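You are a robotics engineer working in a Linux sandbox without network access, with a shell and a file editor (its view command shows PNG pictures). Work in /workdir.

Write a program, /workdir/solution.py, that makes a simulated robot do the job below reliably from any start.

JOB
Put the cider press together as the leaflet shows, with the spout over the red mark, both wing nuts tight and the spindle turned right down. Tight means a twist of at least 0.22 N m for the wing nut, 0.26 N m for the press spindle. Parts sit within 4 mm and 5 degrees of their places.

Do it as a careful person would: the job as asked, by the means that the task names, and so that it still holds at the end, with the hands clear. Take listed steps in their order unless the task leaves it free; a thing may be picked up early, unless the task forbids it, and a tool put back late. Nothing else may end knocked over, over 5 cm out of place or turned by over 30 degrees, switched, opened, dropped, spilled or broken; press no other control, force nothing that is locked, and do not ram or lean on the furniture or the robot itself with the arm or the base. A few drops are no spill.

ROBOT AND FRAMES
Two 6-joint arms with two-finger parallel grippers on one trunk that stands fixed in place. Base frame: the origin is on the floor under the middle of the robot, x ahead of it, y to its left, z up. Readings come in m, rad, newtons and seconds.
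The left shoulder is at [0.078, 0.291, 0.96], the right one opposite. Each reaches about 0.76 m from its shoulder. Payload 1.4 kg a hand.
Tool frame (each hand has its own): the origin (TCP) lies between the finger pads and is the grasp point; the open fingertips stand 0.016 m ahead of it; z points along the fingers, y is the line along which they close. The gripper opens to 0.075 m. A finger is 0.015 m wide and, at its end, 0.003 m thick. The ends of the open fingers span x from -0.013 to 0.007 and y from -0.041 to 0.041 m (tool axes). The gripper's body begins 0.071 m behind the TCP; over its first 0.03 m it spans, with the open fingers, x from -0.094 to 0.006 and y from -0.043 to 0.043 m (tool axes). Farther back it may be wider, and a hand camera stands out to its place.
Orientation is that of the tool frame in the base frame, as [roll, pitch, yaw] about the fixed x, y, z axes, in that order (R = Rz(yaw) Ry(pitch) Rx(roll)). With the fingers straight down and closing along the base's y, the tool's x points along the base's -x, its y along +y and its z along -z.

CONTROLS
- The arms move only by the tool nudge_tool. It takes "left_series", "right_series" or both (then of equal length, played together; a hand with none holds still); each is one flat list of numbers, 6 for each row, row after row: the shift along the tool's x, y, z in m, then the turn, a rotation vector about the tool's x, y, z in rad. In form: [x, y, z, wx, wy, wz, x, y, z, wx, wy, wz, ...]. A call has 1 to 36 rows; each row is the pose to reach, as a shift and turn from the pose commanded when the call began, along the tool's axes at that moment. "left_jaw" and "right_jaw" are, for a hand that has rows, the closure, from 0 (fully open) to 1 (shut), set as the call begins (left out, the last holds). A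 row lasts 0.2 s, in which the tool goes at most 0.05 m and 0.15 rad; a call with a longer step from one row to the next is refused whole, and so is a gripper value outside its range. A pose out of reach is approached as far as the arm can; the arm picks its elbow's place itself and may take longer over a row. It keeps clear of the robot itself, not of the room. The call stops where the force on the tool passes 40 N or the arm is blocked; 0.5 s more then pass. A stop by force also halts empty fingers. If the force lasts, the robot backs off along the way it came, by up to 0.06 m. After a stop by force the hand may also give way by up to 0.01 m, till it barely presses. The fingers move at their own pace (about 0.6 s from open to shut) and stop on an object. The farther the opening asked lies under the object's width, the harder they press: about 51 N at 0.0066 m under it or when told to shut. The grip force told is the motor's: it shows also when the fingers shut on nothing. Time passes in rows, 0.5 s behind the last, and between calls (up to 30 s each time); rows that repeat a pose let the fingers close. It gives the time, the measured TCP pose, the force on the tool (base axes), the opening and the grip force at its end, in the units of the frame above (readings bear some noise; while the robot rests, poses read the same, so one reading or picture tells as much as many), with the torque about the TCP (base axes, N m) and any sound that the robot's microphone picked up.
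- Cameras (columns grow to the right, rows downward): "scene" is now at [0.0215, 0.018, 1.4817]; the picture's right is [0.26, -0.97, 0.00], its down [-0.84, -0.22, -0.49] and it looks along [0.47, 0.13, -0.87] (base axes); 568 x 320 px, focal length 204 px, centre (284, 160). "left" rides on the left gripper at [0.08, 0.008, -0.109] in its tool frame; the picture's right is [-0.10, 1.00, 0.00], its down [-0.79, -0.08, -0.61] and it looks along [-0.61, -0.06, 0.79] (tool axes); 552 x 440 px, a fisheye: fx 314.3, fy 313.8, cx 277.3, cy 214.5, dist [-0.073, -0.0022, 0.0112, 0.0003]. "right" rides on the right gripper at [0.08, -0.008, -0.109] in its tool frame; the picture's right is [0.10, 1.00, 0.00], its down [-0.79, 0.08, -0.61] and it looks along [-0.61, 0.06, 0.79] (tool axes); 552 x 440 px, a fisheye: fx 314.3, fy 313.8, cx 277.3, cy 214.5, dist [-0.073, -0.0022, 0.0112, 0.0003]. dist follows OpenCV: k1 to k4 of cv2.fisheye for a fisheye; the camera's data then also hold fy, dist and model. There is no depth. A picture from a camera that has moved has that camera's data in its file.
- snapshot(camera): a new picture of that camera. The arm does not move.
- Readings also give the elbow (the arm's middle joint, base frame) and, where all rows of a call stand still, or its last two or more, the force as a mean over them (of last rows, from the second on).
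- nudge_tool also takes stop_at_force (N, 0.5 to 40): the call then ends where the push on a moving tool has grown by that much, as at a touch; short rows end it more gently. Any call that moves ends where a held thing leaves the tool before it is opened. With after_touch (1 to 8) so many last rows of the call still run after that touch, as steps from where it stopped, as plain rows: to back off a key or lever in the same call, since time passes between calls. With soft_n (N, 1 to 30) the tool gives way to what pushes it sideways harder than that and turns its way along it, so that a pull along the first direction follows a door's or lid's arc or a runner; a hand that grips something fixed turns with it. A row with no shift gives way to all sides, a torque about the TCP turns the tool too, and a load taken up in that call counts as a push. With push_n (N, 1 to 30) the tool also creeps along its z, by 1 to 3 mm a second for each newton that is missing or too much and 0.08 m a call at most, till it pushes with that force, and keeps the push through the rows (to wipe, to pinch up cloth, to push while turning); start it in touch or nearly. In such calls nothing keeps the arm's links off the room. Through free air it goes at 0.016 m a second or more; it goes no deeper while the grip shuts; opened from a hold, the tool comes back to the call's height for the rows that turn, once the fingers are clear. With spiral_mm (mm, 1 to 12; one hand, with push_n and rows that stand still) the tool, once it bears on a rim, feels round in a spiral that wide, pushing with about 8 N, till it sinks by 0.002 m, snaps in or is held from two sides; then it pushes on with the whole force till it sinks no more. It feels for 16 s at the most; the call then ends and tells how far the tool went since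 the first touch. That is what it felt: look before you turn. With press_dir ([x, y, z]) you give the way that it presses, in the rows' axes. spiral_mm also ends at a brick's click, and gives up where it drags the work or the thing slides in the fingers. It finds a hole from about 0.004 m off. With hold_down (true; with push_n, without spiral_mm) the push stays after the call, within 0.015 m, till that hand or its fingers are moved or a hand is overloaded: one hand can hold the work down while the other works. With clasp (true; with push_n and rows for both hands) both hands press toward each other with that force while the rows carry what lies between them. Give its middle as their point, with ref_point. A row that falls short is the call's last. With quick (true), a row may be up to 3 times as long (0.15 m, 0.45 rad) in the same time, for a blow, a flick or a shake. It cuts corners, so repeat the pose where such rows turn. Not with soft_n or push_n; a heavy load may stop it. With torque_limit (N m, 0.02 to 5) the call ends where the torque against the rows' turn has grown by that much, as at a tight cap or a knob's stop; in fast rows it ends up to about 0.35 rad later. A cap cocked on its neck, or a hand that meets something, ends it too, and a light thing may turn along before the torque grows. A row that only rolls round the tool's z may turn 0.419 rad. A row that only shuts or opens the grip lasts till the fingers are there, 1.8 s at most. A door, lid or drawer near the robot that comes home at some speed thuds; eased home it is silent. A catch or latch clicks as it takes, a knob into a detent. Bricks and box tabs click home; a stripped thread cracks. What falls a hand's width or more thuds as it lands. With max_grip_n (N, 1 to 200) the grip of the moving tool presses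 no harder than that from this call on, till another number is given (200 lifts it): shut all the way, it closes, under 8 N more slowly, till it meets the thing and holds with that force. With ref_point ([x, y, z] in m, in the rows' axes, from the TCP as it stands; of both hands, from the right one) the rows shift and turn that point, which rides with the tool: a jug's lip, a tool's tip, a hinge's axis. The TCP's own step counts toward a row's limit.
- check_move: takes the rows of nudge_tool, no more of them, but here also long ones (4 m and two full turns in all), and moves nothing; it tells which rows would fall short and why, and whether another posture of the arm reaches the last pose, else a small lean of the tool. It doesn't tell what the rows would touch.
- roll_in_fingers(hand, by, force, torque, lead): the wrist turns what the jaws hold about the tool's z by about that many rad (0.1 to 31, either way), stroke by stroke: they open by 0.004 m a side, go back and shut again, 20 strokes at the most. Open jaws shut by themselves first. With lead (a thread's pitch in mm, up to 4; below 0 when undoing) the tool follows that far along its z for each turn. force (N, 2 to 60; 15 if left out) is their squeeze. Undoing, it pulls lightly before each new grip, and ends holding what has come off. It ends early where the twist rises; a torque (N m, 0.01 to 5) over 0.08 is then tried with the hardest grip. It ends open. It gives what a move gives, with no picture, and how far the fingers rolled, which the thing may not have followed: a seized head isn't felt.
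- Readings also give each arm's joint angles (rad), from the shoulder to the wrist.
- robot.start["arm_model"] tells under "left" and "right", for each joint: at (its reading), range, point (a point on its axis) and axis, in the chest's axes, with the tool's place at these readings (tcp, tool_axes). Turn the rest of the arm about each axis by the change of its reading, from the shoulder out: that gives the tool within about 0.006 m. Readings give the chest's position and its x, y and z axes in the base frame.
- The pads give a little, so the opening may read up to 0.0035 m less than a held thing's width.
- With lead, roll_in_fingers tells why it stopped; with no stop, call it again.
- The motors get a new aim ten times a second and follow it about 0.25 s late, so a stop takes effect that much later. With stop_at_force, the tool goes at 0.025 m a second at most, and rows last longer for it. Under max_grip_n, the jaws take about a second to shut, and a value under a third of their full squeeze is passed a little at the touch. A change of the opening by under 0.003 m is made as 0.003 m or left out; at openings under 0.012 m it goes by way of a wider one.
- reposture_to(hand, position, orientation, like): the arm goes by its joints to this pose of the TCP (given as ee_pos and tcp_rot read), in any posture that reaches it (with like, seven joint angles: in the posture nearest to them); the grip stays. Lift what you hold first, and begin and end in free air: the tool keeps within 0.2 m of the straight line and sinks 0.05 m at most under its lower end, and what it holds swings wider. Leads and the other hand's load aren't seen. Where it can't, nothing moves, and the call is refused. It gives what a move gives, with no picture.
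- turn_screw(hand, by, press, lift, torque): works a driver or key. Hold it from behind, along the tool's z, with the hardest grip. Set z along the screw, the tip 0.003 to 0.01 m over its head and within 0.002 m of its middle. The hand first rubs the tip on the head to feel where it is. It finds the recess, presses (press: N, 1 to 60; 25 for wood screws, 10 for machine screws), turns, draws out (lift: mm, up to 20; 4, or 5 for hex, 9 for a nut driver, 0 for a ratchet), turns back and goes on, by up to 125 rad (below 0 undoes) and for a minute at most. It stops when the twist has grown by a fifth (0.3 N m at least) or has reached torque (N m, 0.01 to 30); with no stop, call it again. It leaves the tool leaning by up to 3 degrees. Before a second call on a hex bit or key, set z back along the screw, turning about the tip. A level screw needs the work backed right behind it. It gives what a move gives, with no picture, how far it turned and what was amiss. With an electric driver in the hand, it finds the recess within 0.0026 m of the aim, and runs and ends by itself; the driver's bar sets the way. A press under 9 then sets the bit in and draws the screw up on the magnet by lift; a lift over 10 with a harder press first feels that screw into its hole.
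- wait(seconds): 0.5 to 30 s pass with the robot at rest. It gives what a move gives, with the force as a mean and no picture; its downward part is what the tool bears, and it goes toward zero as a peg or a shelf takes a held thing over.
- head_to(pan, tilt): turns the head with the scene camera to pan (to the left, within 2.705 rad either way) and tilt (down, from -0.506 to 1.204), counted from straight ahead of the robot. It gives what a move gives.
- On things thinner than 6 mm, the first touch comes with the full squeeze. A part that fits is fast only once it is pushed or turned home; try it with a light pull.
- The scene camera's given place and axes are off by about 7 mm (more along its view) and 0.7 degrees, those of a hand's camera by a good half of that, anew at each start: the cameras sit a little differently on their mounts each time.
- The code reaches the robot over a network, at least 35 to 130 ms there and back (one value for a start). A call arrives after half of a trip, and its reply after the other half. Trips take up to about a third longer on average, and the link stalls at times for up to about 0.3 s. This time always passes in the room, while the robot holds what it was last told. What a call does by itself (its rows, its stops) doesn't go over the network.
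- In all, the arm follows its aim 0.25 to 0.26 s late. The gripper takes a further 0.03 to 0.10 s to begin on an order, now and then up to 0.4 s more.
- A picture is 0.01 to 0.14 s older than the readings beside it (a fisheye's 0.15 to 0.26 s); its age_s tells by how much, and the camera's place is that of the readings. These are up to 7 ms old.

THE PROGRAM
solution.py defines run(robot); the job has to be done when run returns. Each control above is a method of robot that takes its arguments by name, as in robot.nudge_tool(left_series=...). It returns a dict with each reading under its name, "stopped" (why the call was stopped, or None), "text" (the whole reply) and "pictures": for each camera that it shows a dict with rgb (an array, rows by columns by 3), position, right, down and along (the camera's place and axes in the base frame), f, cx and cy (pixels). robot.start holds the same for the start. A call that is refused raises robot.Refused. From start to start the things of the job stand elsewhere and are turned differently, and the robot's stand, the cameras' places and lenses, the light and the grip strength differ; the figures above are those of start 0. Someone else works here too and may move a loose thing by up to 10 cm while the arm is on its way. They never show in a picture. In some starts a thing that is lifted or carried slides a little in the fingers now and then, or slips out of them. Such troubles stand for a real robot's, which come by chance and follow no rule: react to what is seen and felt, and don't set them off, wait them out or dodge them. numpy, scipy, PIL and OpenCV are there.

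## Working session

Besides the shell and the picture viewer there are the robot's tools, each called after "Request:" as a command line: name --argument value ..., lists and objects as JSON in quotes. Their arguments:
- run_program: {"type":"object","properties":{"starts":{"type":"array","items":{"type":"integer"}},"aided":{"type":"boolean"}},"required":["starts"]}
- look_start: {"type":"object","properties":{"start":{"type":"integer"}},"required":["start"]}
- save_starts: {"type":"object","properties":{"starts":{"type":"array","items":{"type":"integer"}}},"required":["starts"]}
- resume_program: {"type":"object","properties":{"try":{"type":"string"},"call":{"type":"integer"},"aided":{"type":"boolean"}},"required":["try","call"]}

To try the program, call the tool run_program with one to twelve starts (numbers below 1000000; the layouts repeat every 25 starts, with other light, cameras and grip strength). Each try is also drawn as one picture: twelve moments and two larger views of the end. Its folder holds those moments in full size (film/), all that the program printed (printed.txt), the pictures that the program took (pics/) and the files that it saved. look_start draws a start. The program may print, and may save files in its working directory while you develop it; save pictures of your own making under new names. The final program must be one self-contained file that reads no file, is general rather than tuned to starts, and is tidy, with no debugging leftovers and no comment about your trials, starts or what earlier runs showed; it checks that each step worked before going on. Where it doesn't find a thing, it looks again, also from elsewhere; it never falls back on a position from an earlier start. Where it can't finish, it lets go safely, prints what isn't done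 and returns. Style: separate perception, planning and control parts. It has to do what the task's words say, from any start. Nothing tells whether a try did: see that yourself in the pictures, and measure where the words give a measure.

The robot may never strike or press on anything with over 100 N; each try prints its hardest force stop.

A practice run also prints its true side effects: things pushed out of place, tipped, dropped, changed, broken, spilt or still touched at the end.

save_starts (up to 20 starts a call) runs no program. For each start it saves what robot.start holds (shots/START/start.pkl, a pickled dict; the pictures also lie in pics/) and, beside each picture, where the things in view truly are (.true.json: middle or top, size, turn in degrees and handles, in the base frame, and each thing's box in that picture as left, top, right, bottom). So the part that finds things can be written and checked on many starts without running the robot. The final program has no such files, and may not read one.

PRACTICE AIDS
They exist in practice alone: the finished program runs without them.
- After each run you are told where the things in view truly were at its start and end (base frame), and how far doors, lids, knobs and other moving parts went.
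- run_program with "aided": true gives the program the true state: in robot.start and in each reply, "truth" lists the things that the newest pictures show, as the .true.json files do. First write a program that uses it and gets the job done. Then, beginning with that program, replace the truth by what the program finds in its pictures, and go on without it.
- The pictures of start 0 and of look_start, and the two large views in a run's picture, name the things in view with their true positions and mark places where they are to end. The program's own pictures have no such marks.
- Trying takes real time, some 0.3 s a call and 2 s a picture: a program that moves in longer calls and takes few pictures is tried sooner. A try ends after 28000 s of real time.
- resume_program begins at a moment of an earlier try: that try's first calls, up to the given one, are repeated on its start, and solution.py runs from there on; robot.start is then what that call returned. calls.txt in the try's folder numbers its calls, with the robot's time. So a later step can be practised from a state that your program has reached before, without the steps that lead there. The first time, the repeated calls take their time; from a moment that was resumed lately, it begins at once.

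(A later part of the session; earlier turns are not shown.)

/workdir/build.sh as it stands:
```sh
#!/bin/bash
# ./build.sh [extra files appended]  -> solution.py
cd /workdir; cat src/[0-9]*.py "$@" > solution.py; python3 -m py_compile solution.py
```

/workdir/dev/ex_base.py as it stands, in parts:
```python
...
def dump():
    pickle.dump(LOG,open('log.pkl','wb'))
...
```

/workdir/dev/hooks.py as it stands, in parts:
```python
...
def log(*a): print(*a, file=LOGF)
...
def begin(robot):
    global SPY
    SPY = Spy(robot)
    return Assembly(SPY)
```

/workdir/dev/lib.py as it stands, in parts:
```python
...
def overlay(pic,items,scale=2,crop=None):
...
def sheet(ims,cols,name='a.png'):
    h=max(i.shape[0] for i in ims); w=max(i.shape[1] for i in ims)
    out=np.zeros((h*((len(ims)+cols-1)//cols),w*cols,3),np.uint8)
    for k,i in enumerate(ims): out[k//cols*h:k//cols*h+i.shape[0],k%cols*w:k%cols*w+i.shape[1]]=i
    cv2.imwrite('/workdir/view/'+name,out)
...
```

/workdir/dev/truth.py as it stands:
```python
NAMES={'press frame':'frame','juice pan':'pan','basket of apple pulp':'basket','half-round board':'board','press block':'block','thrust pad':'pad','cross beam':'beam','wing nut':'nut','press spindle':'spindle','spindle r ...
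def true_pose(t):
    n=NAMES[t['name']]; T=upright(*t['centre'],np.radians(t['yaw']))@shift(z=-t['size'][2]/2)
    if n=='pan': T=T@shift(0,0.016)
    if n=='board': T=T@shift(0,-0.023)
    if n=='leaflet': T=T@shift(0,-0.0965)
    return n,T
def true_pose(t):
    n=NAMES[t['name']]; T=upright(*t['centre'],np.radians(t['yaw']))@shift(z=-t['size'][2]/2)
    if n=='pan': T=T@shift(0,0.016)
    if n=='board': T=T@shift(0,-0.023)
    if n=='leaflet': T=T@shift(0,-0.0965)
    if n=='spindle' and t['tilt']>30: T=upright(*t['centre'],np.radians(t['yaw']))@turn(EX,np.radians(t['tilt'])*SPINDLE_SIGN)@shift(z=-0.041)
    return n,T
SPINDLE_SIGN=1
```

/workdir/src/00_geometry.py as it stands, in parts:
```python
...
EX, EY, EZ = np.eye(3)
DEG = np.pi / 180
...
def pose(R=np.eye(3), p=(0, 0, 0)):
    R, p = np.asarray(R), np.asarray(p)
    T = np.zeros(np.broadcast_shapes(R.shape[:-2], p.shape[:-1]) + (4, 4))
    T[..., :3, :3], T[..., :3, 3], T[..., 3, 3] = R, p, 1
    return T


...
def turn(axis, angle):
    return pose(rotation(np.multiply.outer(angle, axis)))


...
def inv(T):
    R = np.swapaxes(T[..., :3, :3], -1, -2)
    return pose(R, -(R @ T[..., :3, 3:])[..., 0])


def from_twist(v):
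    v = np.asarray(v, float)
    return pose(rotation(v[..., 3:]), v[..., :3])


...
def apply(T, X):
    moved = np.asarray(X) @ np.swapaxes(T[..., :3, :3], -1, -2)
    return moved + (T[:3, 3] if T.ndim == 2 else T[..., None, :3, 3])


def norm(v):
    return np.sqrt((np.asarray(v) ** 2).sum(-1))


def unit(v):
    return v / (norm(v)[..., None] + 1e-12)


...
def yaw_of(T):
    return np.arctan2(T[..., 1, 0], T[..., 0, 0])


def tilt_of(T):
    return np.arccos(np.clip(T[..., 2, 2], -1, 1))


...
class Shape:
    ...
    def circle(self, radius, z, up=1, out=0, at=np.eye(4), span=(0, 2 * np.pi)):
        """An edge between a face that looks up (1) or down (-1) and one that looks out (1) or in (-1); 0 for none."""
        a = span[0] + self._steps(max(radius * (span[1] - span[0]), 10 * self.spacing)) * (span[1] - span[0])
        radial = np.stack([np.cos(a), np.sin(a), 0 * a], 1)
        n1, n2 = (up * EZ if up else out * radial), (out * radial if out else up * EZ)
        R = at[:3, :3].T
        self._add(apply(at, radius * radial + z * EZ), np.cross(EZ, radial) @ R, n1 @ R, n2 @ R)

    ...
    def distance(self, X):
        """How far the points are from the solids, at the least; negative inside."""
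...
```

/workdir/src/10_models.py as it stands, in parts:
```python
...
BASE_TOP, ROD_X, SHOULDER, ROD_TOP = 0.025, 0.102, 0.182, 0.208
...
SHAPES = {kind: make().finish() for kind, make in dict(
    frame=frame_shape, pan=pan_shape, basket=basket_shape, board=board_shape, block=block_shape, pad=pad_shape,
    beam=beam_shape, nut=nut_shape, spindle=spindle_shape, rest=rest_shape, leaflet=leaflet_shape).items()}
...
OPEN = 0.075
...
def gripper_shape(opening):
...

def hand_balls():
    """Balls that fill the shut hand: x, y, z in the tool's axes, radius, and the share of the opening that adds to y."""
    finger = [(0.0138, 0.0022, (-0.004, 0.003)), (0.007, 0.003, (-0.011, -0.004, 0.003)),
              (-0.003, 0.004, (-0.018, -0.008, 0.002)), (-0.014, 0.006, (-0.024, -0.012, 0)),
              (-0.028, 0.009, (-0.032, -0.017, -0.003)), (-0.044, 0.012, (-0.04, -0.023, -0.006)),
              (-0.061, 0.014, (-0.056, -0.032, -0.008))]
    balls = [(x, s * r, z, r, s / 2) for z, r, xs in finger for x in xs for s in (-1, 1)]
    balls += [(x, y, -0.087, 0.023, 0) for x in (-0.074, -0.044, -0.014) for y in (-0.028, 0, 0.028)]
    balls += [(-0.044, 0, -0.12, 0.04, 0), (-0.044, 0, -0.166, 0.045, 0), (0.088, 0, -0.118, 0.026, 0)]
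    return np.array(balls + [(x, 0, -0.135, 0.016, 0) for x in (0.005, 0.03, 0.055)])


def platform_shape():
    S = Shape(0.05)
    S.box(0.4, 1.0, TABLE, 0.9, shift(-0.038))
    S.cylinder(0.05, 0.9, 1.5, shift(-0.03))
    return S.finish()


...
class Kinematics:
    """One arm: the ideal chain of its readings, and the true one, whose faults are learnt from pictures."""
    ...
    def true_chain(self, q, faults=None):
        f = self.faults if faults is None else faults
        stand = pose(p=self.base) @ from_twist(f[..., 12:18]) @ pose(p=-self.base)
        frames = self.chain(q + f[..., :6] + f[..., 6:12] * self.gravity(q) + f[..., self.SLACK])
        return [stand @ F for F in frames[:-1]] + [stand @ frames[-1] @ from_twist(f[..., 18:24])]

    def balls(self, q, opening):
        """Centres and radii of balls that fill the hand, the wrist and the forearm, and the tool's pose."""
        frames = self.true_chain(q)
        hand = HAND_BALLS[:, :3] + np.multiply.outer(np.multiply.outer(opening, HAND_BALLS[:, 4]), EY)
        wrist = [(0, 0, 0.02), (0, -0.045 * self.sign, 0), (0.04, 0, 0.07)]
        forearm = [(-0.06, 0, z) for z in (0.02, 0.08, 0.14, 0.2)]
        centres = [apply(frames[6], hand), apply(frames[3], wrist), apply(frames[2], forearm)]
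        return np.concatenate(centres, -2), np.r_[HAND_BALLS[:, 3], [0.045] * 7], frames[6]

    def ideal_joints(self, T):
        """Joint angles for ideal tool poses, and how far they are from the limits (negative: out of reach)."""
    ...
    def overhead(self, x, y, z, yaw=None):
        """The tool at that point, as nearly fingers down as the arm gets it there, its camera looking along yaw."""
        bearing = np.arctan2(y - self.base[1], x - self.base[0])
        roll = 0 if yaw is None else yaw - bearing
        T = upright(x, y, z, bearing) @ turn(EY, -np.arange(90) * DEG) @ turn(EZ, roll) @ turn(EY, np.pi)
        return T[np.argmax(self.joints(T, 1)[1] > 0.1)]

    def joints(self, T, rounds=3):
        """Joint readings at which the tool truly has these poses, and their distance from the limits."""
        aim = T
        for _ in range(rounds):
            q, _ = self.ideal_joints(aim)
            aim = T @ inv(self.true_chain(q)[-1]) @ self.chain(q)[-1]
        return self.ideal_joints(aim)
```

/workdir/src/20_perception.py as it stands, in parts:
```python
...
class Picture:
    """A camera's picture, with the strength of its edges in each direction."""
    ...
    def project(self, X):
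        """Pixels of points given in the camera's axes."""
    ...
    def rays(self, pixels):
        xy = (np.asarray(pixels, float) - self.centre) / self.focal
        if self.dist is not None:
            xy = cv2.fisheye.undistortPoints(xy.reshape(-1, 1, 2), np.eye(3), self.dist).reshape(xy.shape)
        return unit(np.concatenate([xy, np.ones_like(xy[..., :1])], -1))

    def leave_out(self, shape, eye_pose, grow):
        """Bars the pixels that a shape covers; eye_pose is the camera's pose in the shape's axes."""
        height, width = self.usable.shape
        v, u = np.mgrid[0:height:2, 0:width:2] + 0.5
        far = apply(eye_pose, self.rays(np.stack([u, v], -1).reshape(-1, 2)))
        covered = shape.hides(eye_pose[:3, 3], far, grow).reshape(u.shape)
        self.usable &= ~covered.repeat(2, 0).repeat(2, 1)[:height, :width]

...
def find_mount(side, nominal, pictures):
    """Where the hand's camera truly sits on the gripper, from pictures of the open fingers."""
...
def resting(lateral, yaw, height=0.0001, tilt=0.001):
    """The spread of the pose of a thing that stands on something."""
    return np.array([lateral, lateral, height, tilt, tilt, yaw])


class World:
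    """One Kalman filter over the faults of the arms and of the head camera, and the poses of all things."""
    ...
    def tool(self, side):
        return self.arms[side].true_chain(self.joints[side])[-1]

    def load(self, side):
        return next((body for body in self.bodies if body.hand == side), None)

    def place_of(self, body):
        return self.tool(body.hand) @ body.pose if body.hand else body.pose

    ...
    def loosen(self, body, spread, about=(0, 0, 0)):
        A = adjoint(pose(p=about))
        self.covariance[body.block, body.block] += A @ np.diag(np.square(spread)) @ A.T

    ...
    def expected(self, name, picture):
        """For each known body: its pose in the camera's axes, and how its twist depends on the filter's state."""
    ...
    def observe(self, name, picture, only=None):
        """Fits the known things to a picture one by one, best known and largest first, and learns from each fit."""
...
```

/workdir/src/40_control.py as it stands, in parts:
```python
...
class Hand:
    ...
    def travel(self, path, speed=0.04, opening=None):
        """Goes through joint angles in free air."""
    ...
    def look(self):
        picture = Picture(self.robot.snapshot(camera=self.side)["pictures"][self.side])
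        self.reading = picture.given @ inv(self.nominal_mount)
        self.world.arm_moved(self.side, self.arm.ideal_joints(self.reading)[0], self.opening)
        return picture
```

View /workdir/view/a.png

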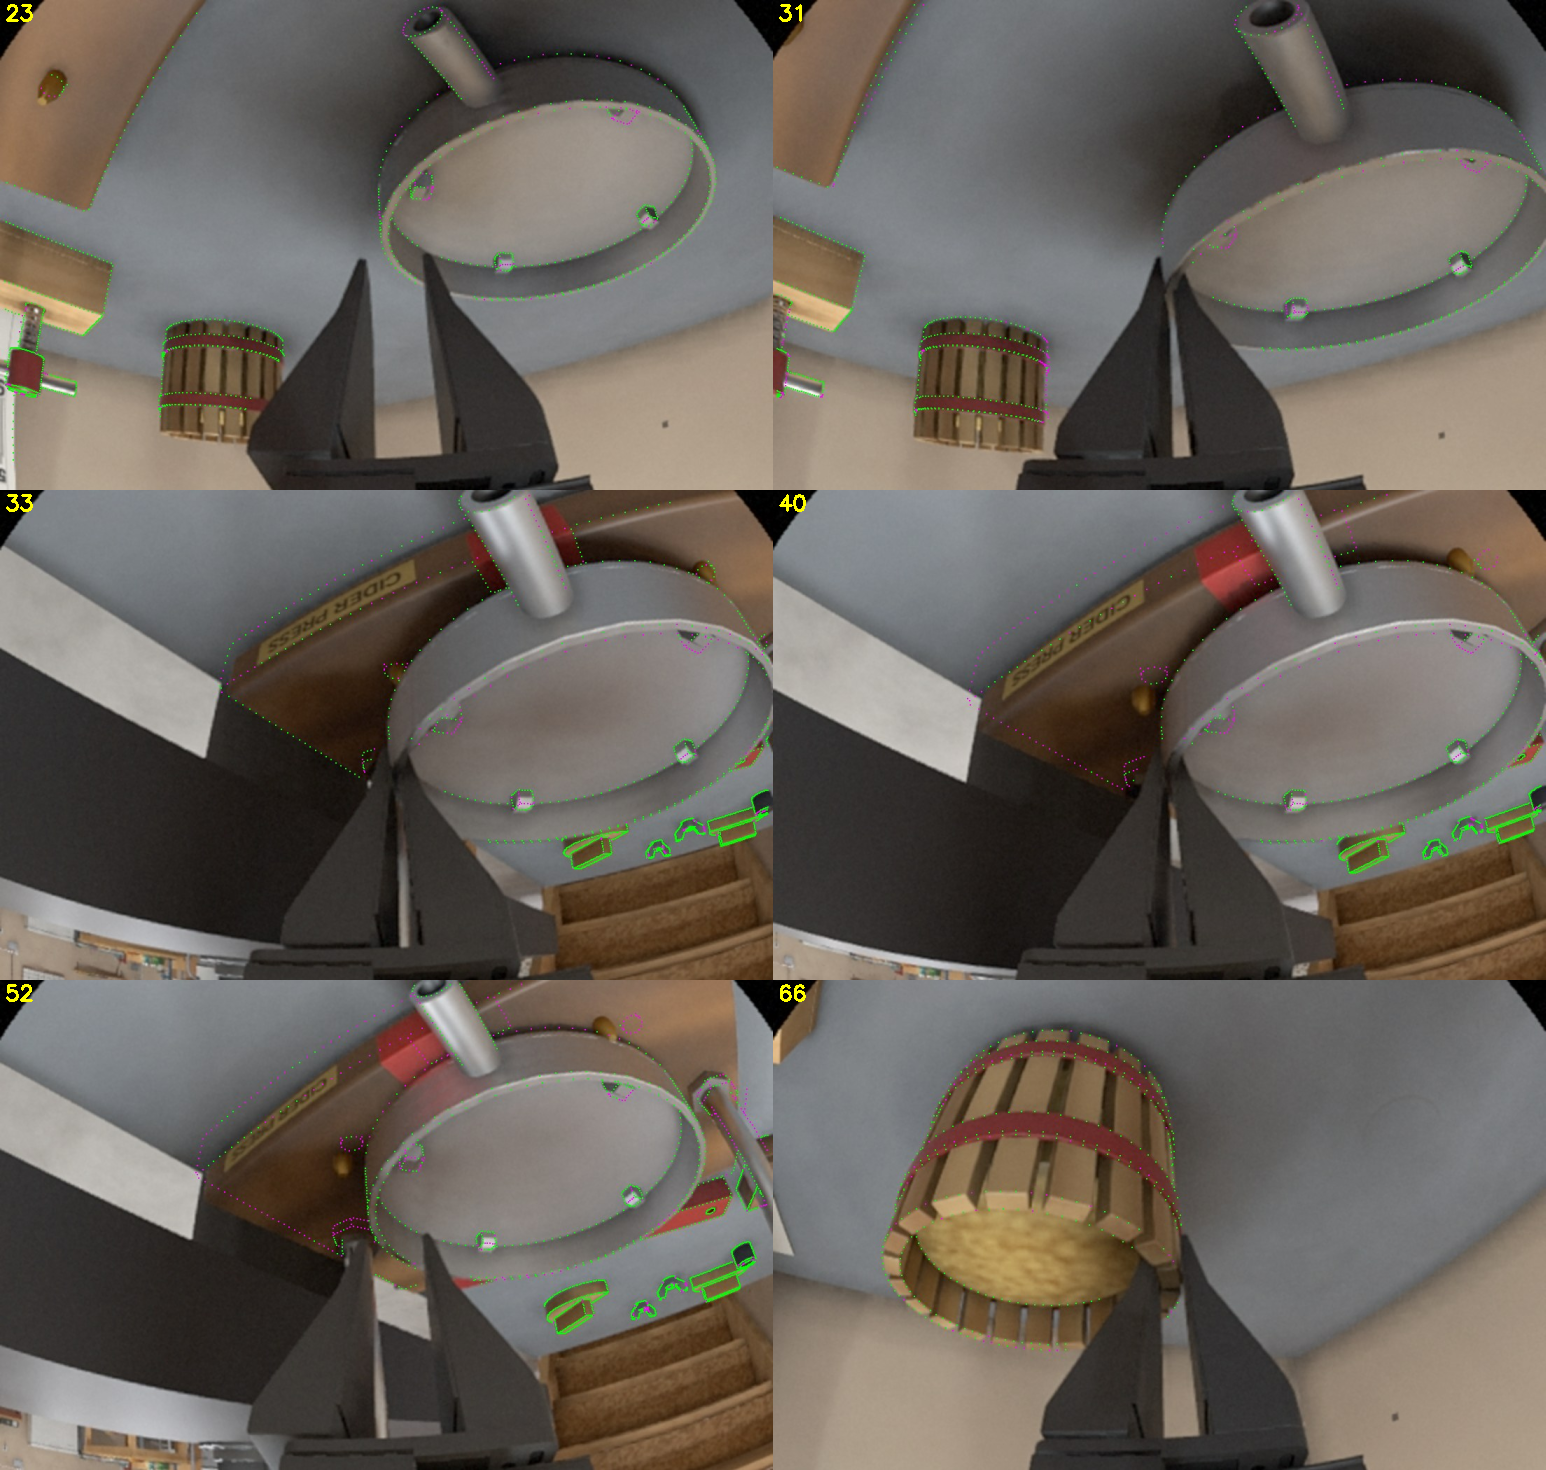

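```bash
cd /workdir && cat >> dev/lib.py <<'E'
def load_world(W, d):
    for s, a in W.arms.items(): a.faults = d['faults'][s]
    W.mounts, W.joints, W.openings, W.head_fault, W.covariance = d['mounts'], d['joints'], d['openings'], d['head'], d['cov']
    for b, v in zip(W.bodies, d['bodies']): vars(b).update(v)
    return W
def state(run,n):
    return load_world(World(),pickle.load(open(f'/workdir/runs/{run}/state/{n:03d}.pkl' if isinstance(n,int) else f'/workdir/runs/{run}/state/{n}.pkl','rb'))[0])
E
cat > dev/q.py <<'E'
exec(open('/workdir/dev/lib.py').read())
for n in (33,40,47):
    W=state('009_start0',n); T=W.tool('left'); F=W['frame'].pose
    print(n,'tool',T[:3,3],'z',T[:3,2],'x',T[:3,0])
    for s in (-1,1):
        print('  rod',(apply(inv(T)@F,[(s*ROD_X,0,z) for z in (0.1,0.15,0.182,0.208)])*1e3).round().tolist())
    c,r,_=W.arms['left'].balls(W.joints['left'],0.002)
    d=SHAPES['frame'].distance(apply(inv(F),c))-r; i=np.argsort(d)[:4]; print(d[i]*1e3,i, (apply(inv(T),c[i])*1e3).round().tolist())
E
python3 dev/q.py; cat runs/009_start26/log.txt | tail -22 | cut -c1-200; ls runs/009_start0/film runs/009_start0/pics | head -60
```

```text
33 tool [0.23  0.161 0.812] z [-0.236 -0.405 -0.883] x [ 0.406  0.785 -0.469]
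  rod [[14.0, 170.0, -43.0], [-9.0, 169.0, -87.0], [-24.0, 168.0, -116.0], [-37.0, 168.0, -139.0]]
  rod [[-68.0, -11.0, 4.0], [-91.0, -12.0, -40.0], [-106.0, -12.0, -69.0], [-118.0, -13.0, -91.0]]
[ 9.313 10.45  20.141 25.042] [41 40 34 42] [[-74.0, -0.0, -87.0], [-74.0, -28.0, -87.0], [-56.0, -15.0, -61.0], [-74.0, 28.0, -87.0]]
40 tool [0.23  0.154 0.801] z [-0.217 -0.407 -0.887] x [ 0.422  0.781 -0.461]
  rod [[18.0, 168.0, -52.0], [-5.0, 168.0, -97.0], [-20.0, 168.0, -125.0], [-32.0, 168.0, -148.0]]
  rod [[-67.0, -13.0, -9.0], [-90.0, -12.0, -53.0], [-105.0, -12.0, -82.0], [-117.0, -12.0, -105.0]]
[ 2.336  3.733 12.987 20.29 ] [41 40 34 42] [[-74.0, 0.0, -87.0], [-74.0, -28.0, -87.0], [-56.0, -15.0, -61.0], [-74.0, 28.0, -87.0]]
47 tool [0.231 0.153 0.802] z [-0.212 -0.416 -0.884] x [ 0.418  0.779 -0.467]
  rod [[17.0, 167.0, -50.0], [-6.0, 167.0, -94.0], [-21.0, 167.0, -123.0], [-33.0, 168.0, -146.0]]
  rod [[-67.0, -14.0, -8.0], [-90.0, -14.0, -52.0], [-105.0, -13.0, -80.0], [-117.0, -13.0, -103.0]]
[ 3.724  4.12  13.716 21.441] [41 40 34  2] [[-74.0, -0.0, -87.0], [-74.0, -28.0, -87.0], [-56.0, -15.0, -61.0], [3.0, -3.0, 14.0]]
#27 43s l n1 [0. 0. 0.] [0. 0. 0.] {'jaw': 1.0} F [ 0.  -0.2  1.7] M [-0.12, -0.09, -0.02] w 3.6  
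#28 45s l n6 [ -4.7   0.8 -29.5] [-0.2  0.   0. ]  F [-0.1  0.5 -5.8] M [-0.09, -0.12, 0.0] w 3.6  
  see#29 pan*0.50(6.1mm,4.3) 0.3s
Traceback (most recent call last):
  File "solution.py", line 1329, in run
    log('== fit', b.kind); A.fit(b); truth_report(W, [b.kind]); save(A, f'{i}{b.kind}')
                           ~~~~~^^^
  File "solution.py", line 1232, in fit
    self.set_down(hand, body, move.grasp, lambda: seats(self.world, body)[0][index], entry)
    ~~~~~~~~~~~~~^^^^^^^^^^^^^^^^^^^^^^^^^^^^^^^^^^^^^^^^^^^^^^^^^^^^^^^^^^^^^^^^^^^^^^^^^^
  File "solution.py", line 1221, in set_down
    self.hold_over(hand, body, goal, entry)
    ~~~~~~~~~~~~~~^^^^^^^^^^^^^^^^^^^^^^^^^
  File "solution.py", line 1203, in hold_over
    self.go(hand, shift(z=entry + HOVER) @ goal() @ inv(body.pose))
    ~~~~~~~^^^^^^^^^^^^^^^^^^^^^^^^^^^^^^^^^^^^^^^^^^^^^^^^^^^^^^^^
  File "solution.py", line 1160, in go
    path = self.planner.route(hand.side, q, hand.opening if opening is None else opening, load, level)
  File "solution.py", line 1027, in route
    raise Trouble(f"no free way for the {side} arm")
<run_path>.Trouble: no free way for the left arm

runs/009_start0/film:
00_0s.png
01_7s.png
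02_18s.png
03_25s.png
04_32s.png
05_44s.png
06_63s.png
07_74s.png
08_80s.png
09_90s.png
10_102s.png
11_102s.png

runs/009_start0/pics:
000_left.json
000_left.png
000_right.json
000_right.png
000_scene.json
000_scene.png
005_right.json
005_right.png
008_right.json
008_right.png
010_right.json
010_right.png
012_right.json
012_right.png
015_right.json
015_right.png
019_left.json
019_left.png
021_left.json
021_left.png
023_left.json
023_left.png
026_left.json
026_left.png
029_left.json
029_left.png
032_left.json
032_left.png
038_left.json
038_left.png
041_left.json
041_left.png
049_left.json
049_left.png
057_left.json
057_left.png
063_left.json
063_left.png
066_left.json
066_left.png
069_left.json
069_left.png
080_left.json
080_left.png
```

```bash
cd /workdir && python3 -c "
import cv2,numpy as np
ims=[cv2.imread('runs/009_start0/film/'+n) for n in ('06_63s.png','07_74s.png','08_80s.png','04_32s.png')]
print(ims[0].shape)
h,w=ims[0].shape[:2]
c=[cv2.resize(i[int(h*.15):int(h*.8),int(w*.1):int(w*.6)],None,fx=2.4*640/w,fy=2.4*640/w,interpolation=cv2.INTER_CUBIC) for i in ims]
c=[np.clip(255*(i/255.)**0.6,0,255).astype(np.uint8) for i in c]
cv2.imwrite('view/a.png',np.vstack([np.hstack(c[:2]),np.hstack(c[2:])]))"
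```

```text
(400, 640, 3)
```

View /workdir/view/a.png

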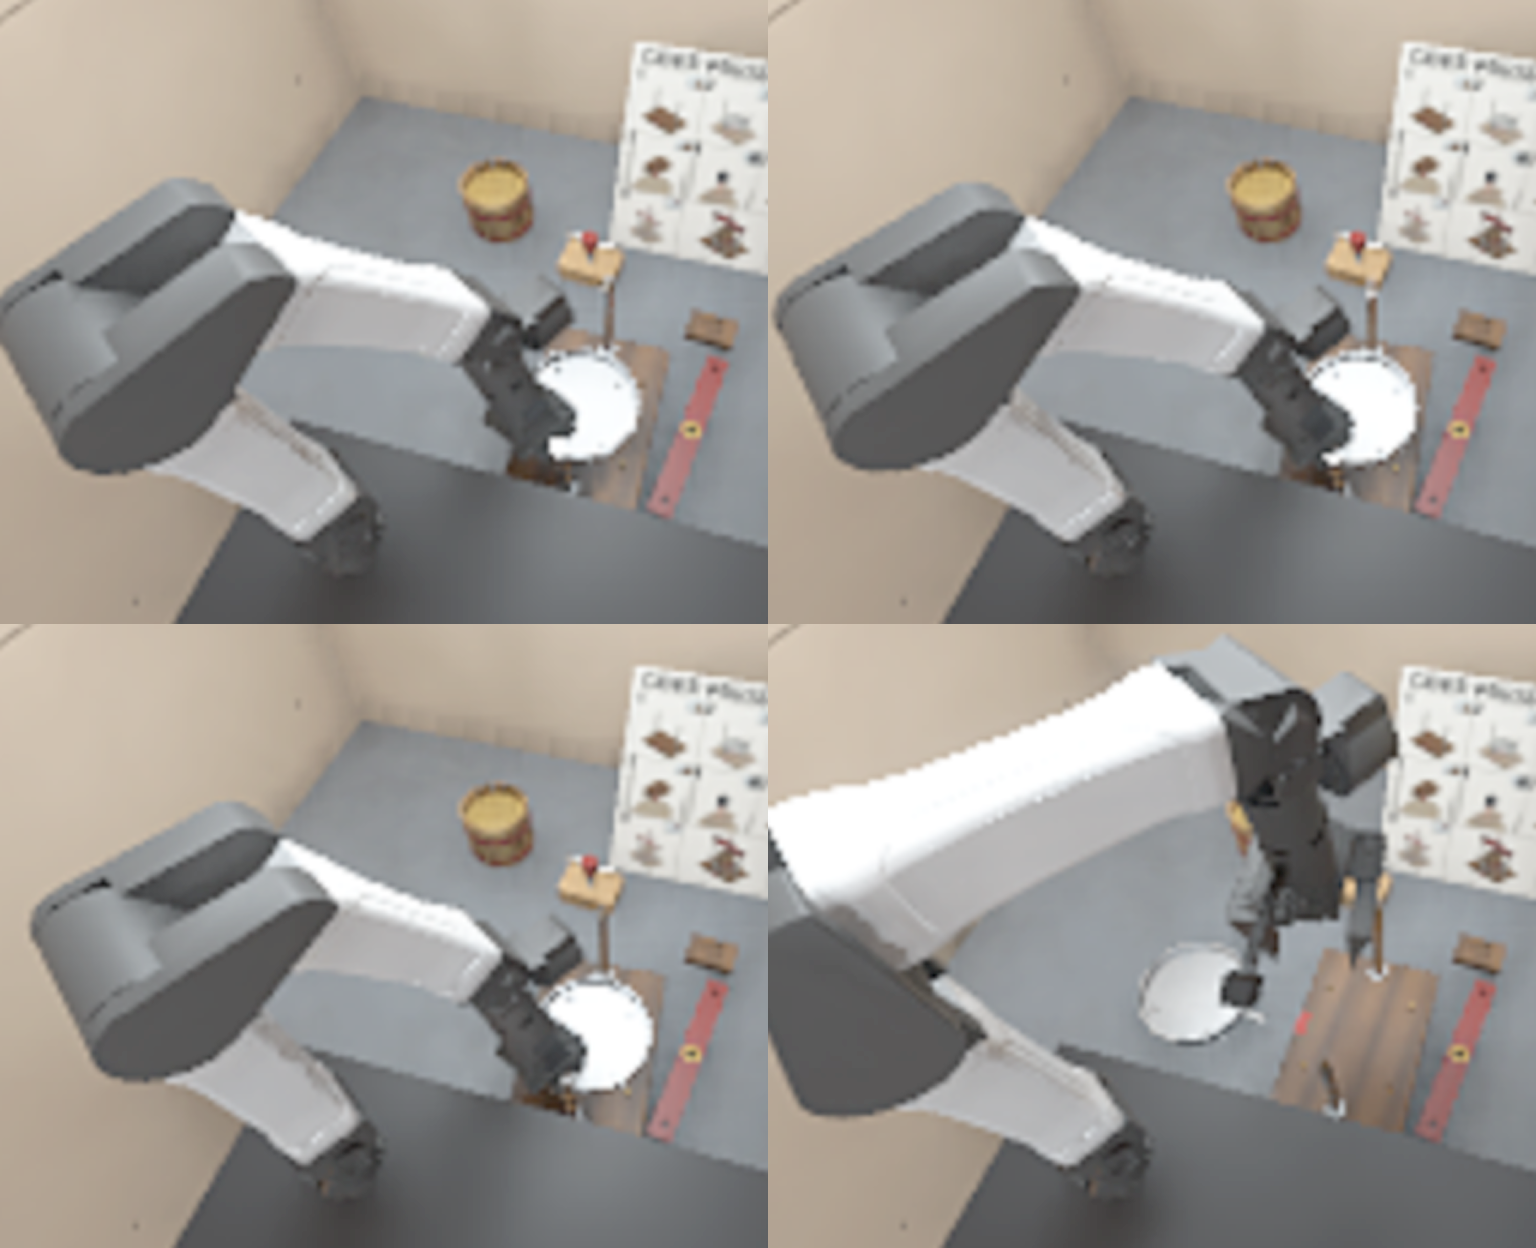

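```bash
cd /workdir && cat runs/009_start0/calls.txt | sed -n '30,50p' | cut -c1-150; cat runs/009_start0/pics/038_left.json; cat >> dev/lib.py <<'E'
def run_picture(run,n):
    """the picture of the snapshot with my call number n"""
    calls=sorted(int(os.path.basename(f)[:3]) for f in glob.glob(f'/workdir/runs/{run}/ov/*.jpg'))
    files=sorted(f for f in glob.glob(f'/workdir/runs/{run}/pics/*.json') if not os.path.basename(f).startswith('000') and 'true' not in f)
    f=files[len(files)-len(calls)+calls.index(n)]
    d=json.load(open(f)); d['rgb']=cv2.imread(f[:-5]+'.png')[:,:,::-1]
    return Picture(d)
E
```

```text
30 47.0 s nudge_tool
31 47.1 s snapshot
32 63.2 s nudge_tool
33 63.2 s snapshot
34 65.2 s nudge_tool
35 66.2 s nudge_tool
36 67.2 s nudge_tool
37 68.2 s nudge_tool
38 69.1 s nudge_tool
39 70.1 s nudge_tool
40 70.1 s snapshot
41 71.5 s nudge_tool
42 72.5 s nudge_tool
43 73.4 s nudge_tool
44 74.4 s nudge_tool
45 75.4 s nudge_tool
46 76.3 s nudge_tool
47 76.4 s snapshot
48 78.3 s nudge_tool
49 79.5 s nudge_tool
50 80.5 s nudge_tool
{"position": [0.2776, 0.2175, 0.8458], "right": [-0.6774, 0.7226, 0.1381], "down": [0.3946, 0.1984, 0.8972], "along": [0.6209, 0.6622, -0.4195], "f": 314.3, "cx": 277.3, "cy": 214.5, "fy": 313.8, "dist": [-0.073, -0.0022, 0.0112, 0.0003], "model": "fisheye", "age_s": 0.19}
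```

```bash
cd /workdir && cat > dev/q.py <<'E'
exec(open('/workdir/dev/lib.py').read())
ims=[]
for n in (33,40,47,52):
    W=state('009_start0',n); p=run_picture('009_start0',n); p.leave_out(gripper_shape(W.openings['left']),W.mounts['left'],0.0015)
    for k in ('frame',): W.loosen(W[k],resting(0.008,0.06))
    W.loosen(W['pan'],[0.003]*3+[0.04]*3)
    W.observe('left',p)
    T=W.tool('left'); F=W['frame'].pose
    print(n,'frame',F[:3,3],yaw_of(F)/DEG,W['frame'].support,'pan',W['pan'].support,tilt_of(W.place_of(W['pan']))/DEG, W.joints['left'])
    print('  rod',(apply(inv(T)@F,[(ROD_X,0,z) for z in (0.1,0.15,0.182,0.208)])*1e3).round().tolist())
    fr=W.arms['left'].true_chain(W.joints['left'])
    for k in (2,3,4): print('   in link',k,(apply(inv(fr[k])@F,[(ROD_X,0,0.208)])*1e3).round())
    ims.append(overlay(p,[(b.shape,M) for b,(M,_) in W.expected('left',p).items()])[:800])
sheet([cv2.resize(i,None,fx=.7,fy=.7,interpolation=cv2.INTER_AREA) for i in ims],2)
E
python3 dev/q.py
```

```text
33 frame [0.294 0.107 0.74 ] -179.6417420592922 0.5833585795635365 pan 0.5079440228482548 2.010882687008488 [ 0.503  0.101  2.465  0.658  1.089 -1.655]
  rod [[-74.0, -7.0, 6.0], [-97.0, -8.0, -38.0], [-112.0, -9.0, -66.0], [-124.0, -9.0, -89.0]]
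   in link 2 [[   5. -104.  326.]]
   in link 3 [[   8. -104.  103.]]
   in link 4 [[  8. -78.  75.]]
40 frame [0.288 0.105 0.74 ] -176.2564571085841 0.55916100955811 pan 0.5276115951456415 0.32741136621731265 [ 0.553  0.117  2.498  0.555  1.097 -1.607]
  rod [[-79.0, -11.0, -3.0], [-102.0, -11.0, -47.0], [-117.0, -11.0, -76.0], [-129.0, -11.0, -99.0]]
   in link 2 [[ -11. -103.  325.]]
   in link 3 [[   5. -103.   93.]]
   in link 4 [[  5. -82.  65.]]
47 frame [0.289 0.106 0.74 ] -176.1556123517329 0.517427324413654 pan 0.5307494832857328 0.5448600999191929 [ 0.545  0.115  2.497  0.55   1.089 -1.605]
  rod [[-78.0, -13.0, -2.0], [-101.0, -13.0, -46.0], [-116.0, -12.0, -74.0], [-128.0, -12.0, -97.0]]
   in link 2 [[ -10. -104.  325.]]
   in link 3 [[   7. -104.   94.]]
   in link 4 [[  7. -81.  67.]]
52 frame [0.288 0.108 0.74 ] -175.68839069701414 0.5020385252121894 pan 0.5701175659633366 1.9975768657964885 [ 0.466  0.039  2.448  0.682  1.082 -1.7  ]
  rod [[-80.0, -20.0, 28.0], [-104.0, -17.0, -16.0], [-119.0, -16.0, -44.0], [-131.0, -14.0, -67.0]]
   in link 2 [[  23. -120.  331.]]
   in link 3 [[  17. -120.  119.]]
   in link 4 [[ 17. -84.  97.]]
```

View /workdir/view/a.png

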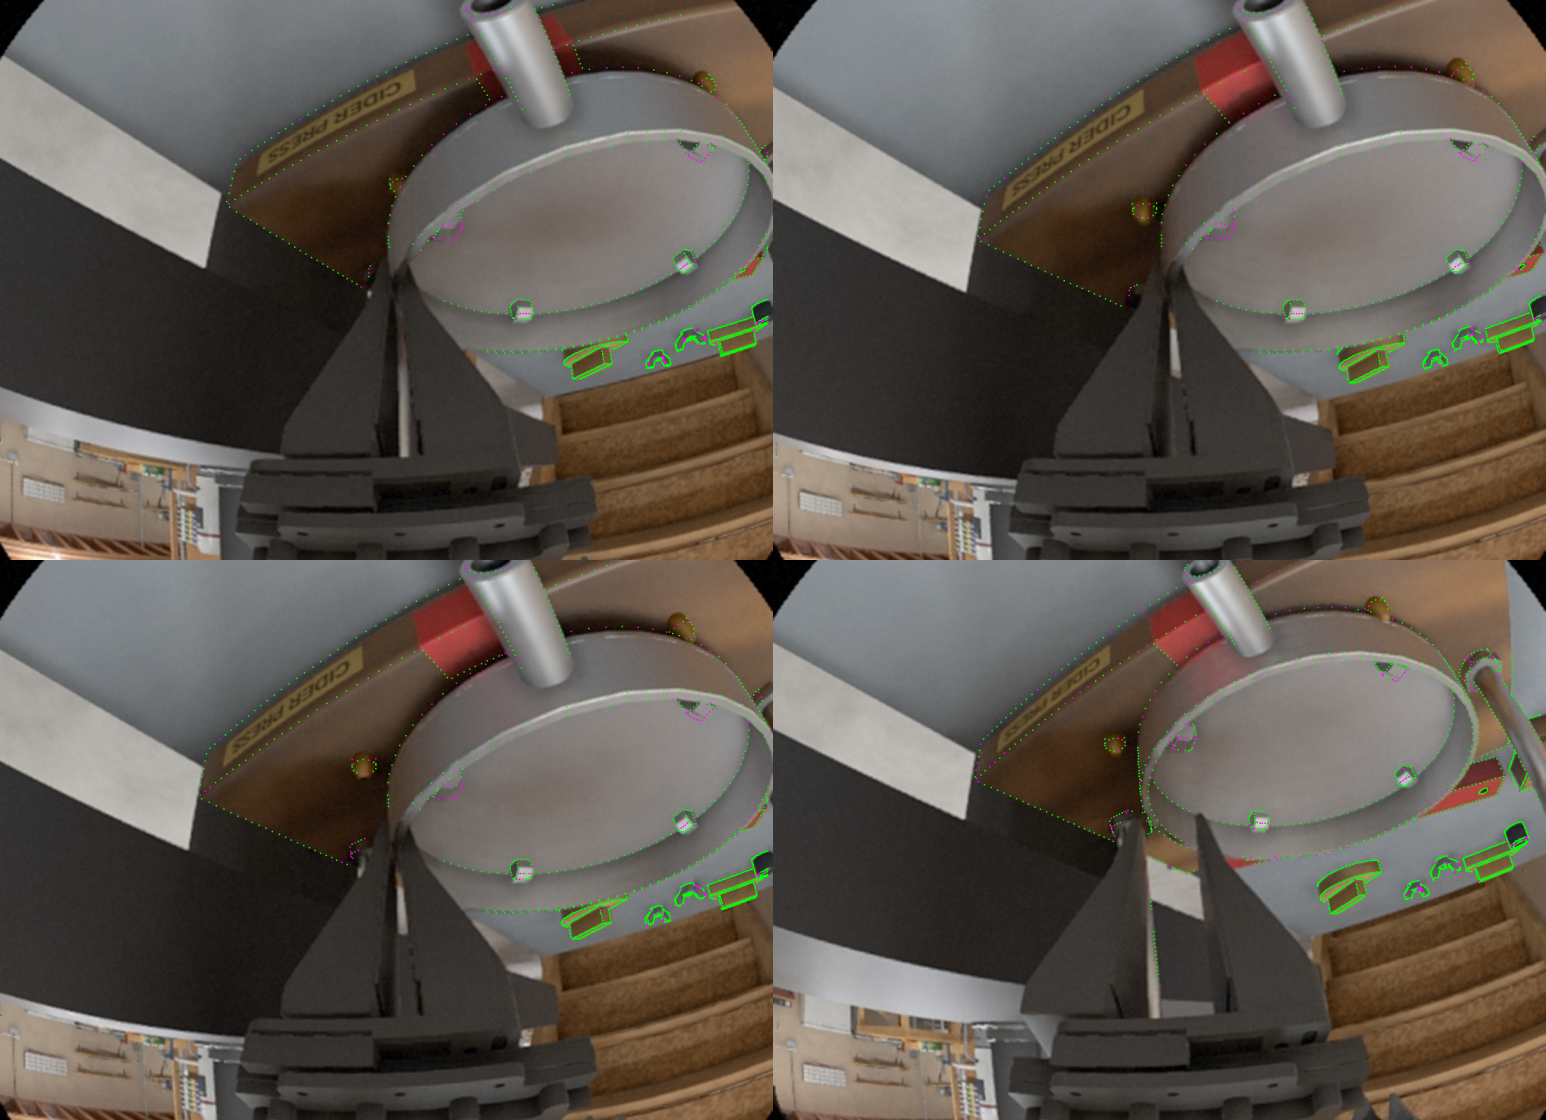

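```bash
cd /workdir && cat > dev/ex6.py <<'E'

def run(robot):
    A = begin(robot); W = A.world; L, R = A.hands['left'], A.hands['right']; rng = np.random.default_rng(1); out = []
    try:
        for s, h in A.hands.items():
            p = h.tool[:3, 3]
            h.travel([h.arm.joints(h.arm.overhead(p[0], p[1], max(p[2], 1.03)))[0], h.arm.joints(h.arm.overhead(0.25, 0.4 * h.arm.sign, 1.1))[0]])
        pics = [L.look()]
        # left camera looks along -y
        C = pose(np.array([[-1, 0, 0], [0, 0, -1], [0, -1, 0]]).T @ np.eye(3), (0.42, 0.13, 1.17))
        best = None
        for _ in range(4000):
            Cc = pose(p=rng.normal(0, 0.02, 3)) @ C @ turn(EZ, rng.uniform(-3.2, 3.2)) @ from_twist(np.r_[0, 0, 0, rng.normal(0, 0.1, 3)])
            T = Cc @ inv(L.nominal_mount); q, m = L.arm.ideal_joints(T)
            if m > 0.15 and T[2, 3] > 1.03 and (best is None or T[1, 3] > best[0][1, 3]): best = T, q
        log(best); L.travel([best[1]]); pics.append(L.look())
        W.mounts['left'] = find_mount('left', L.nominal_mount, pics)
        for yaw, op in ((0, 0.0), (0.8, 0.0), (1.57, 0), (-0.8, 0), (-1.57, 0), (-1.57, OPEN), (0, OPEN)):
            T = R.arm.overhead(0.4 + 0.044 * np.cos(yaw) * -1, -0.14 - 0.044 * np.sin(yaw), 1.08, yaw)
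            R.travel([R.arm.joints(T)[0]], opening=op); robot.wait(seconds=1)
            p = L.look(); out.append((p.rgb, p, L.tool @ W.mounts['left'], R.tool, R.joints, R.opening))
        pickle.dump([(a, {k: v for k, v in vars(p).items() if k in ('focal', 'centre', 'dist')}, *r) for a, p, *r in out], open('log.pkl', 'wb'))
    except Exception:
        log(traceback.format_exc()); print(traceback.format_exc()[-300:])
E
./build.sh dev/hooks.py dev/ex6.py; cat > dev/q.py <<'E'
exec(open('/workdir/dev/lib.py').read())
R=Kinematics('right')
for yaw in (0,.8,1.57,-.8,-1.57):
    T = R.overhead(0.4 + 0.044 * np.cos(yaw) * -1, -0.14 - 0.044 * np.sin(yaw), 1.08, yaw); print(T[:3,2],R.joints(T))
E
python3 dev/q.py
```

```text
[ 0.272  0.147 -0.951] (array([0.431, 0.185, 1.214, 1.429, 1.551, 0.434]), np.float64(0.10722994443252731))
[ 0.285  0.118 -0.951] (array([ 0.448,  0.186,  1.211,  1.431,  1.587, -0.355]), np.float64(0.10506464812588989))
[ 0.277  0.094 -0.956] (array([ 0.457,  0.197,  1.227,  1.423,  1.608, -1.119]), np.float64(0.11345998792917777))
[ 0.249  0.154 -0.956] (array([0.423, 0.196, 1.235, 1.416, 1.532, 1.228]), np.float64(0.11959448534771067))
[ 0. -0. -1.] (array([0.44 , 0.587, 0.634, 1.921, 1.571, 2.01 ]), np.float64(-0.3848105719324786))
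```

```bash
cd /workdir && sed -i 's/(-1.57, 0), (-1.57, OPEN)/(-1.4, 0), (-1.4, OPEN)/' dev/ex6.py && ./build.sh dev/hooks.py dev/ex6.py
```

```text
(no output)
```

Request:
run_program --starts '[0]'

```text
start 0: the program ran to its end; ended at 43 s after 26 calls; force stops 0; side effects: none; picture: runs/010_start0/film.png
truly, at the start (base frame, m): press frame middle [0.294, 0.11, 0.844], turned 180.0 degrees; juice pan middle [0.302, 0.341, 0.752], turned -8.0 degrees; basket of apple pulp middle [0.606, 0.355, 0.785], turned 15.0 degrees; half-round board middle [0.253, -0.183, 0.756], turned 44.0 degrees; half-round board middle [0.461, -0.299, 0.756], turned 180.0 degrees; press block middle [0.474, -0.029, 0.751], turned -5.0 degrees; thrust pad middle [0.49, -0.231, 0.751], turned -33.0 degrees; cross beam middle [0.308, -0.029, 0.749], turned -9.0 degrees; wing nut middle [0.341, -0.313, 0.75], turned -33.0 degrees; wing nut middle [0.382, -0.246, 0.75], turned 178.0 degrees; press spindle middle [0.541, 0.179, 0.787], turned -96.0 degrees; spindle rest middle [0.541, 0.179, 0.757], turned -96.0 degrees
truly, at the end (base frame, m): press frame middle [0.294, 0.11, 0.844], turned 180.0 degrees; juice pan middle [0.302, 0.341, 0.752], turned -8.0 degrees; basket of apple pulp middle [0.606, 0.355, 0.785], turned 15.0 degrees; half-round board middle [0.253, -0.183, 0.756], turned 44.0 degrees; half-round board middle [0.461, -0.299, 0.756], turned 180.0 degrees; press block middle [0.474, -0.029, 0.751], turned -5.0 degrees; thrust pad middle [0.49, -0.231, 0.751], turned -33.0 degrees; cross beam middle [0.308, -0.029, 0.749], turned -9.0 degrees; wing nut middle [0.341, -0.313, 0.75], turned -33.0 degrees; wing nut middle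 [0.382, -0.246, 0.75], turned 178.0 degrees; press spindle middle [0.541, 0.179, 0.787], turned -96.0 degrees; spindle rest middle [0.541, 0.179, 0.757], turned -96.0 degrees; leaflet middle [0.702, -0.044, 0.873], turned -89.0 degrees
```

```bash
cd /workdir && cat > dev/g1.py <<'E'
exec(open('/workdir/dev/lib.py').read())
D=pickle.load(open('/workdir/runs/010_start0/log.pkl','rb'))
def view(k,balls=True,s=1.6):
    rgb,lens,C,T,q,op=D[k]
    p=Picture.__new__(Picture); vars(p).update(lens)
    # rectified virtual pinhole looking at the gripper middle, tool z down
    mid=apply(T,(-0.04,0,-0.09)); z=unit(mid-C[:3,3]); x=unit(np.cross(T[:3,2],z)); y=np.cross(z,x); V=pose(np.stack([x,y,z],1),C[:3,3])
    d=norm(mid-C[:3,3]); f=d*1000*s; n=int(300*s); w=int(230*s)
    v,u=np.indices((n,w)); rays=np.stack([(u-w/2)/f,(v-n/2)/f,np.ones((n,w))],-1)
    px=p.project(rays@(C[:3,:3].T@V[:3,:3]).T).astype(np.float32)
    im=cv2.remap(rgb[:,:,::-1].copy(),px,None,cv2.INTER_CUBIC); im=np.clip(255*(im/255.)**0.55,0,255).astype(np.uint8)
    def pr(X): X=apply(inv(V),X); return X[...,:2]/X[...,2:]*f+[w/2,n/2],X[...,2]
    if balls:
        c,r,_=Kinematics('right').balls(q,op); P,Z=pr(c)
        for a,b,zz in zip(P,r,Z): cv2.circle(im,(int(a[0]),int(a[1])),int(b*f/zz),(0,200,0),1)
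    cv2.putText(im,str((unit(apply(inv(T),C[:3,3])-(-0.04,0,-0.09))).round(2)),(5,15),0,0.45,(0,0,255),1)
    return im
sheet([view(k,False) for k in (0,1,2,4)]+[view(k) for k in (0,1,2,4)],4)
E
python3 dev/g1.py
```

```text
(no output)
```

View /workdir/view/a.png

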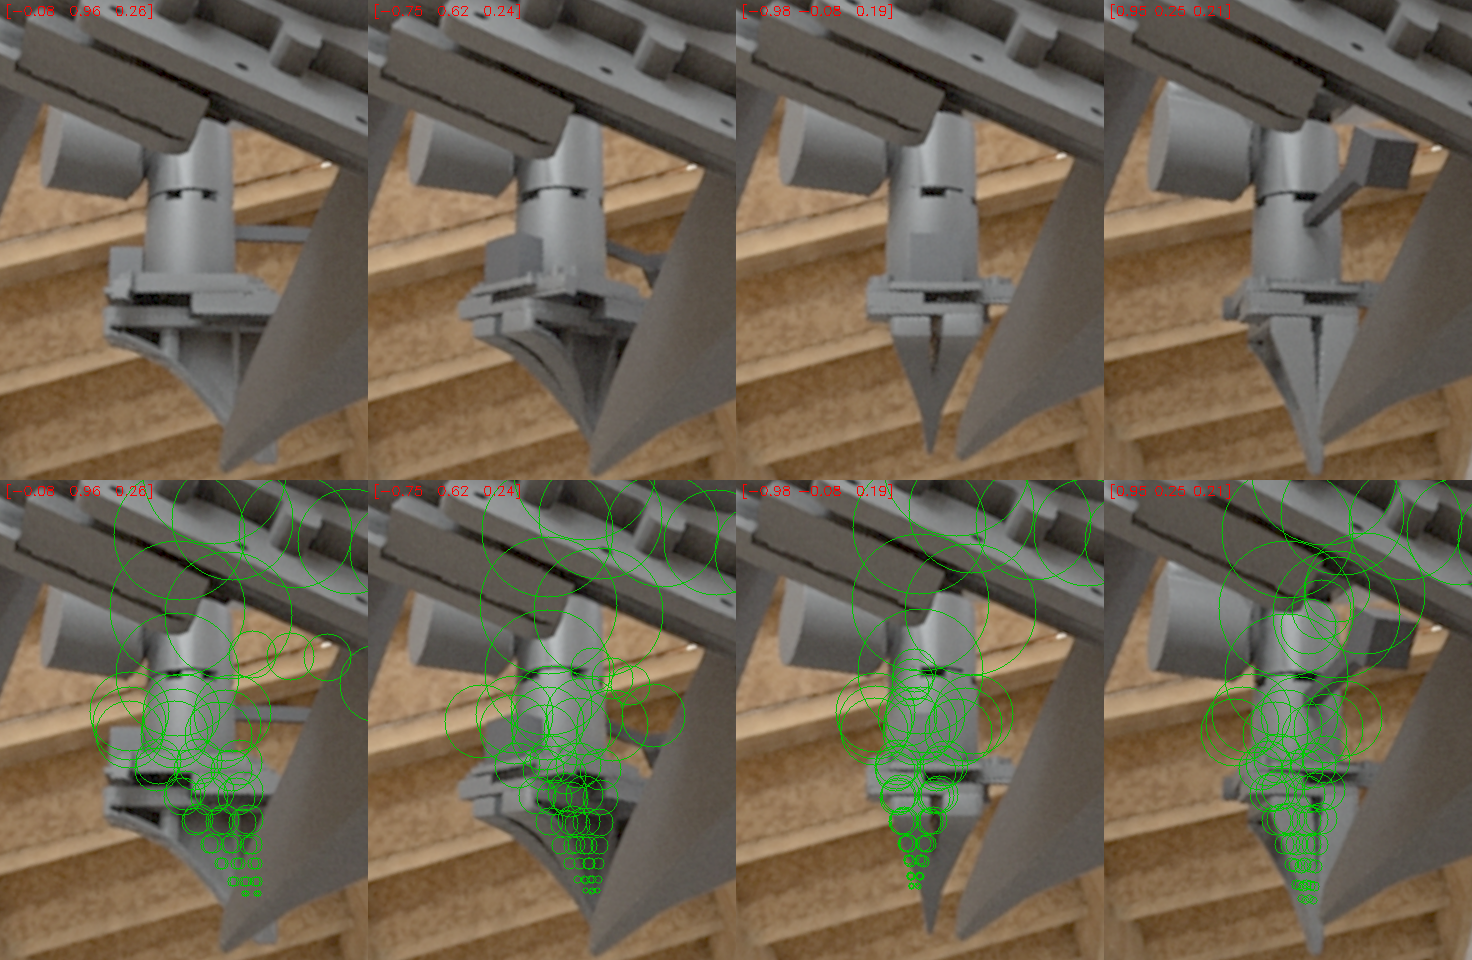

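```bash
cd /workdir && python3 - <<'E'
import re
s=open('src/10_models.py').read()
a=s.index('def hand_balls'); b=s.index('def platform_shape')
s=s[:a]+'''def hand_balls():
    """Balls that fill the shut hand: x, y, z in the tool's axes, radius, and the share of the opening that adds to y."""
    finger = [(0.0138, 0.0022, (-0.004, 0.003)), (0.007, 0.003, (-0.011, -0.004, 0.003)),
              (-0.003, 0.004, (-0.018, -0.008, 0.002)), (-0.014, 0.006, (-0.024, -0.012, 0)),
              (-0.028, 0.009, (-0.032, -0.017, -0.003)), (-0.044, 0.012, (-0.047, -0.026, -0.006)),
              (-0.058, 0.014, (-0.064, -0.036, -0.008)), (-0.072, 0.016, (-0.088, -0.05, -0.008))]
    balls = [(x, s * r, z, r, s / 2) for z, r, xs in finger for x in xs for s in (-1, 1)]
    balls += [(x, y, -0.092, 0.02, 0) for x in (-0.08, -0.044, -0.008) for y in (-0.032, 0, 0.032)]
    balls += [(-0.083, 0, -0.108, 0.024, 0), (-0.044, 0, -0.125, 0.035, 0), (-0.044, 0, -0.166, 0.04, 0)]
    balls += [(x, 0, -0.128, 0.014, 0) for x in (0.005, 0.03, 0.055)] + [(0.088, 0, -0.12, 0.028, 0)]
    return np.array(balls)


'''+s[b:]
s=s.replace("wrist = [(0, 0, 0.02), (0, -0.045 * self.sign, 0), (0.04, 0, 0.07)]","wrist = [(0, 0, 0), (-0.05, 0, 0.03), (-0.062, 0, 0.074)]")
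open('src/10_models.py','w').write(s)
s=open('dev/g1.py').read()
s=s.replace("    def pr(X): X=apply(inv(V),X)","    V=V@from_twist([0,0,0,0.092,-0.03,0])\n    def pr(X): X=apply(inv(V),X)").replace("[view(k,False) for k in (0,1,2,4)]+[view(k) for k in (0,1,2,4)],4","[view(k,s=2.2) for k in (0,2,4,5,6,3)],3")
open('dev/g1.py','w').write(s)
E
python3 dev/g1.py
```

```text
(no output)
```

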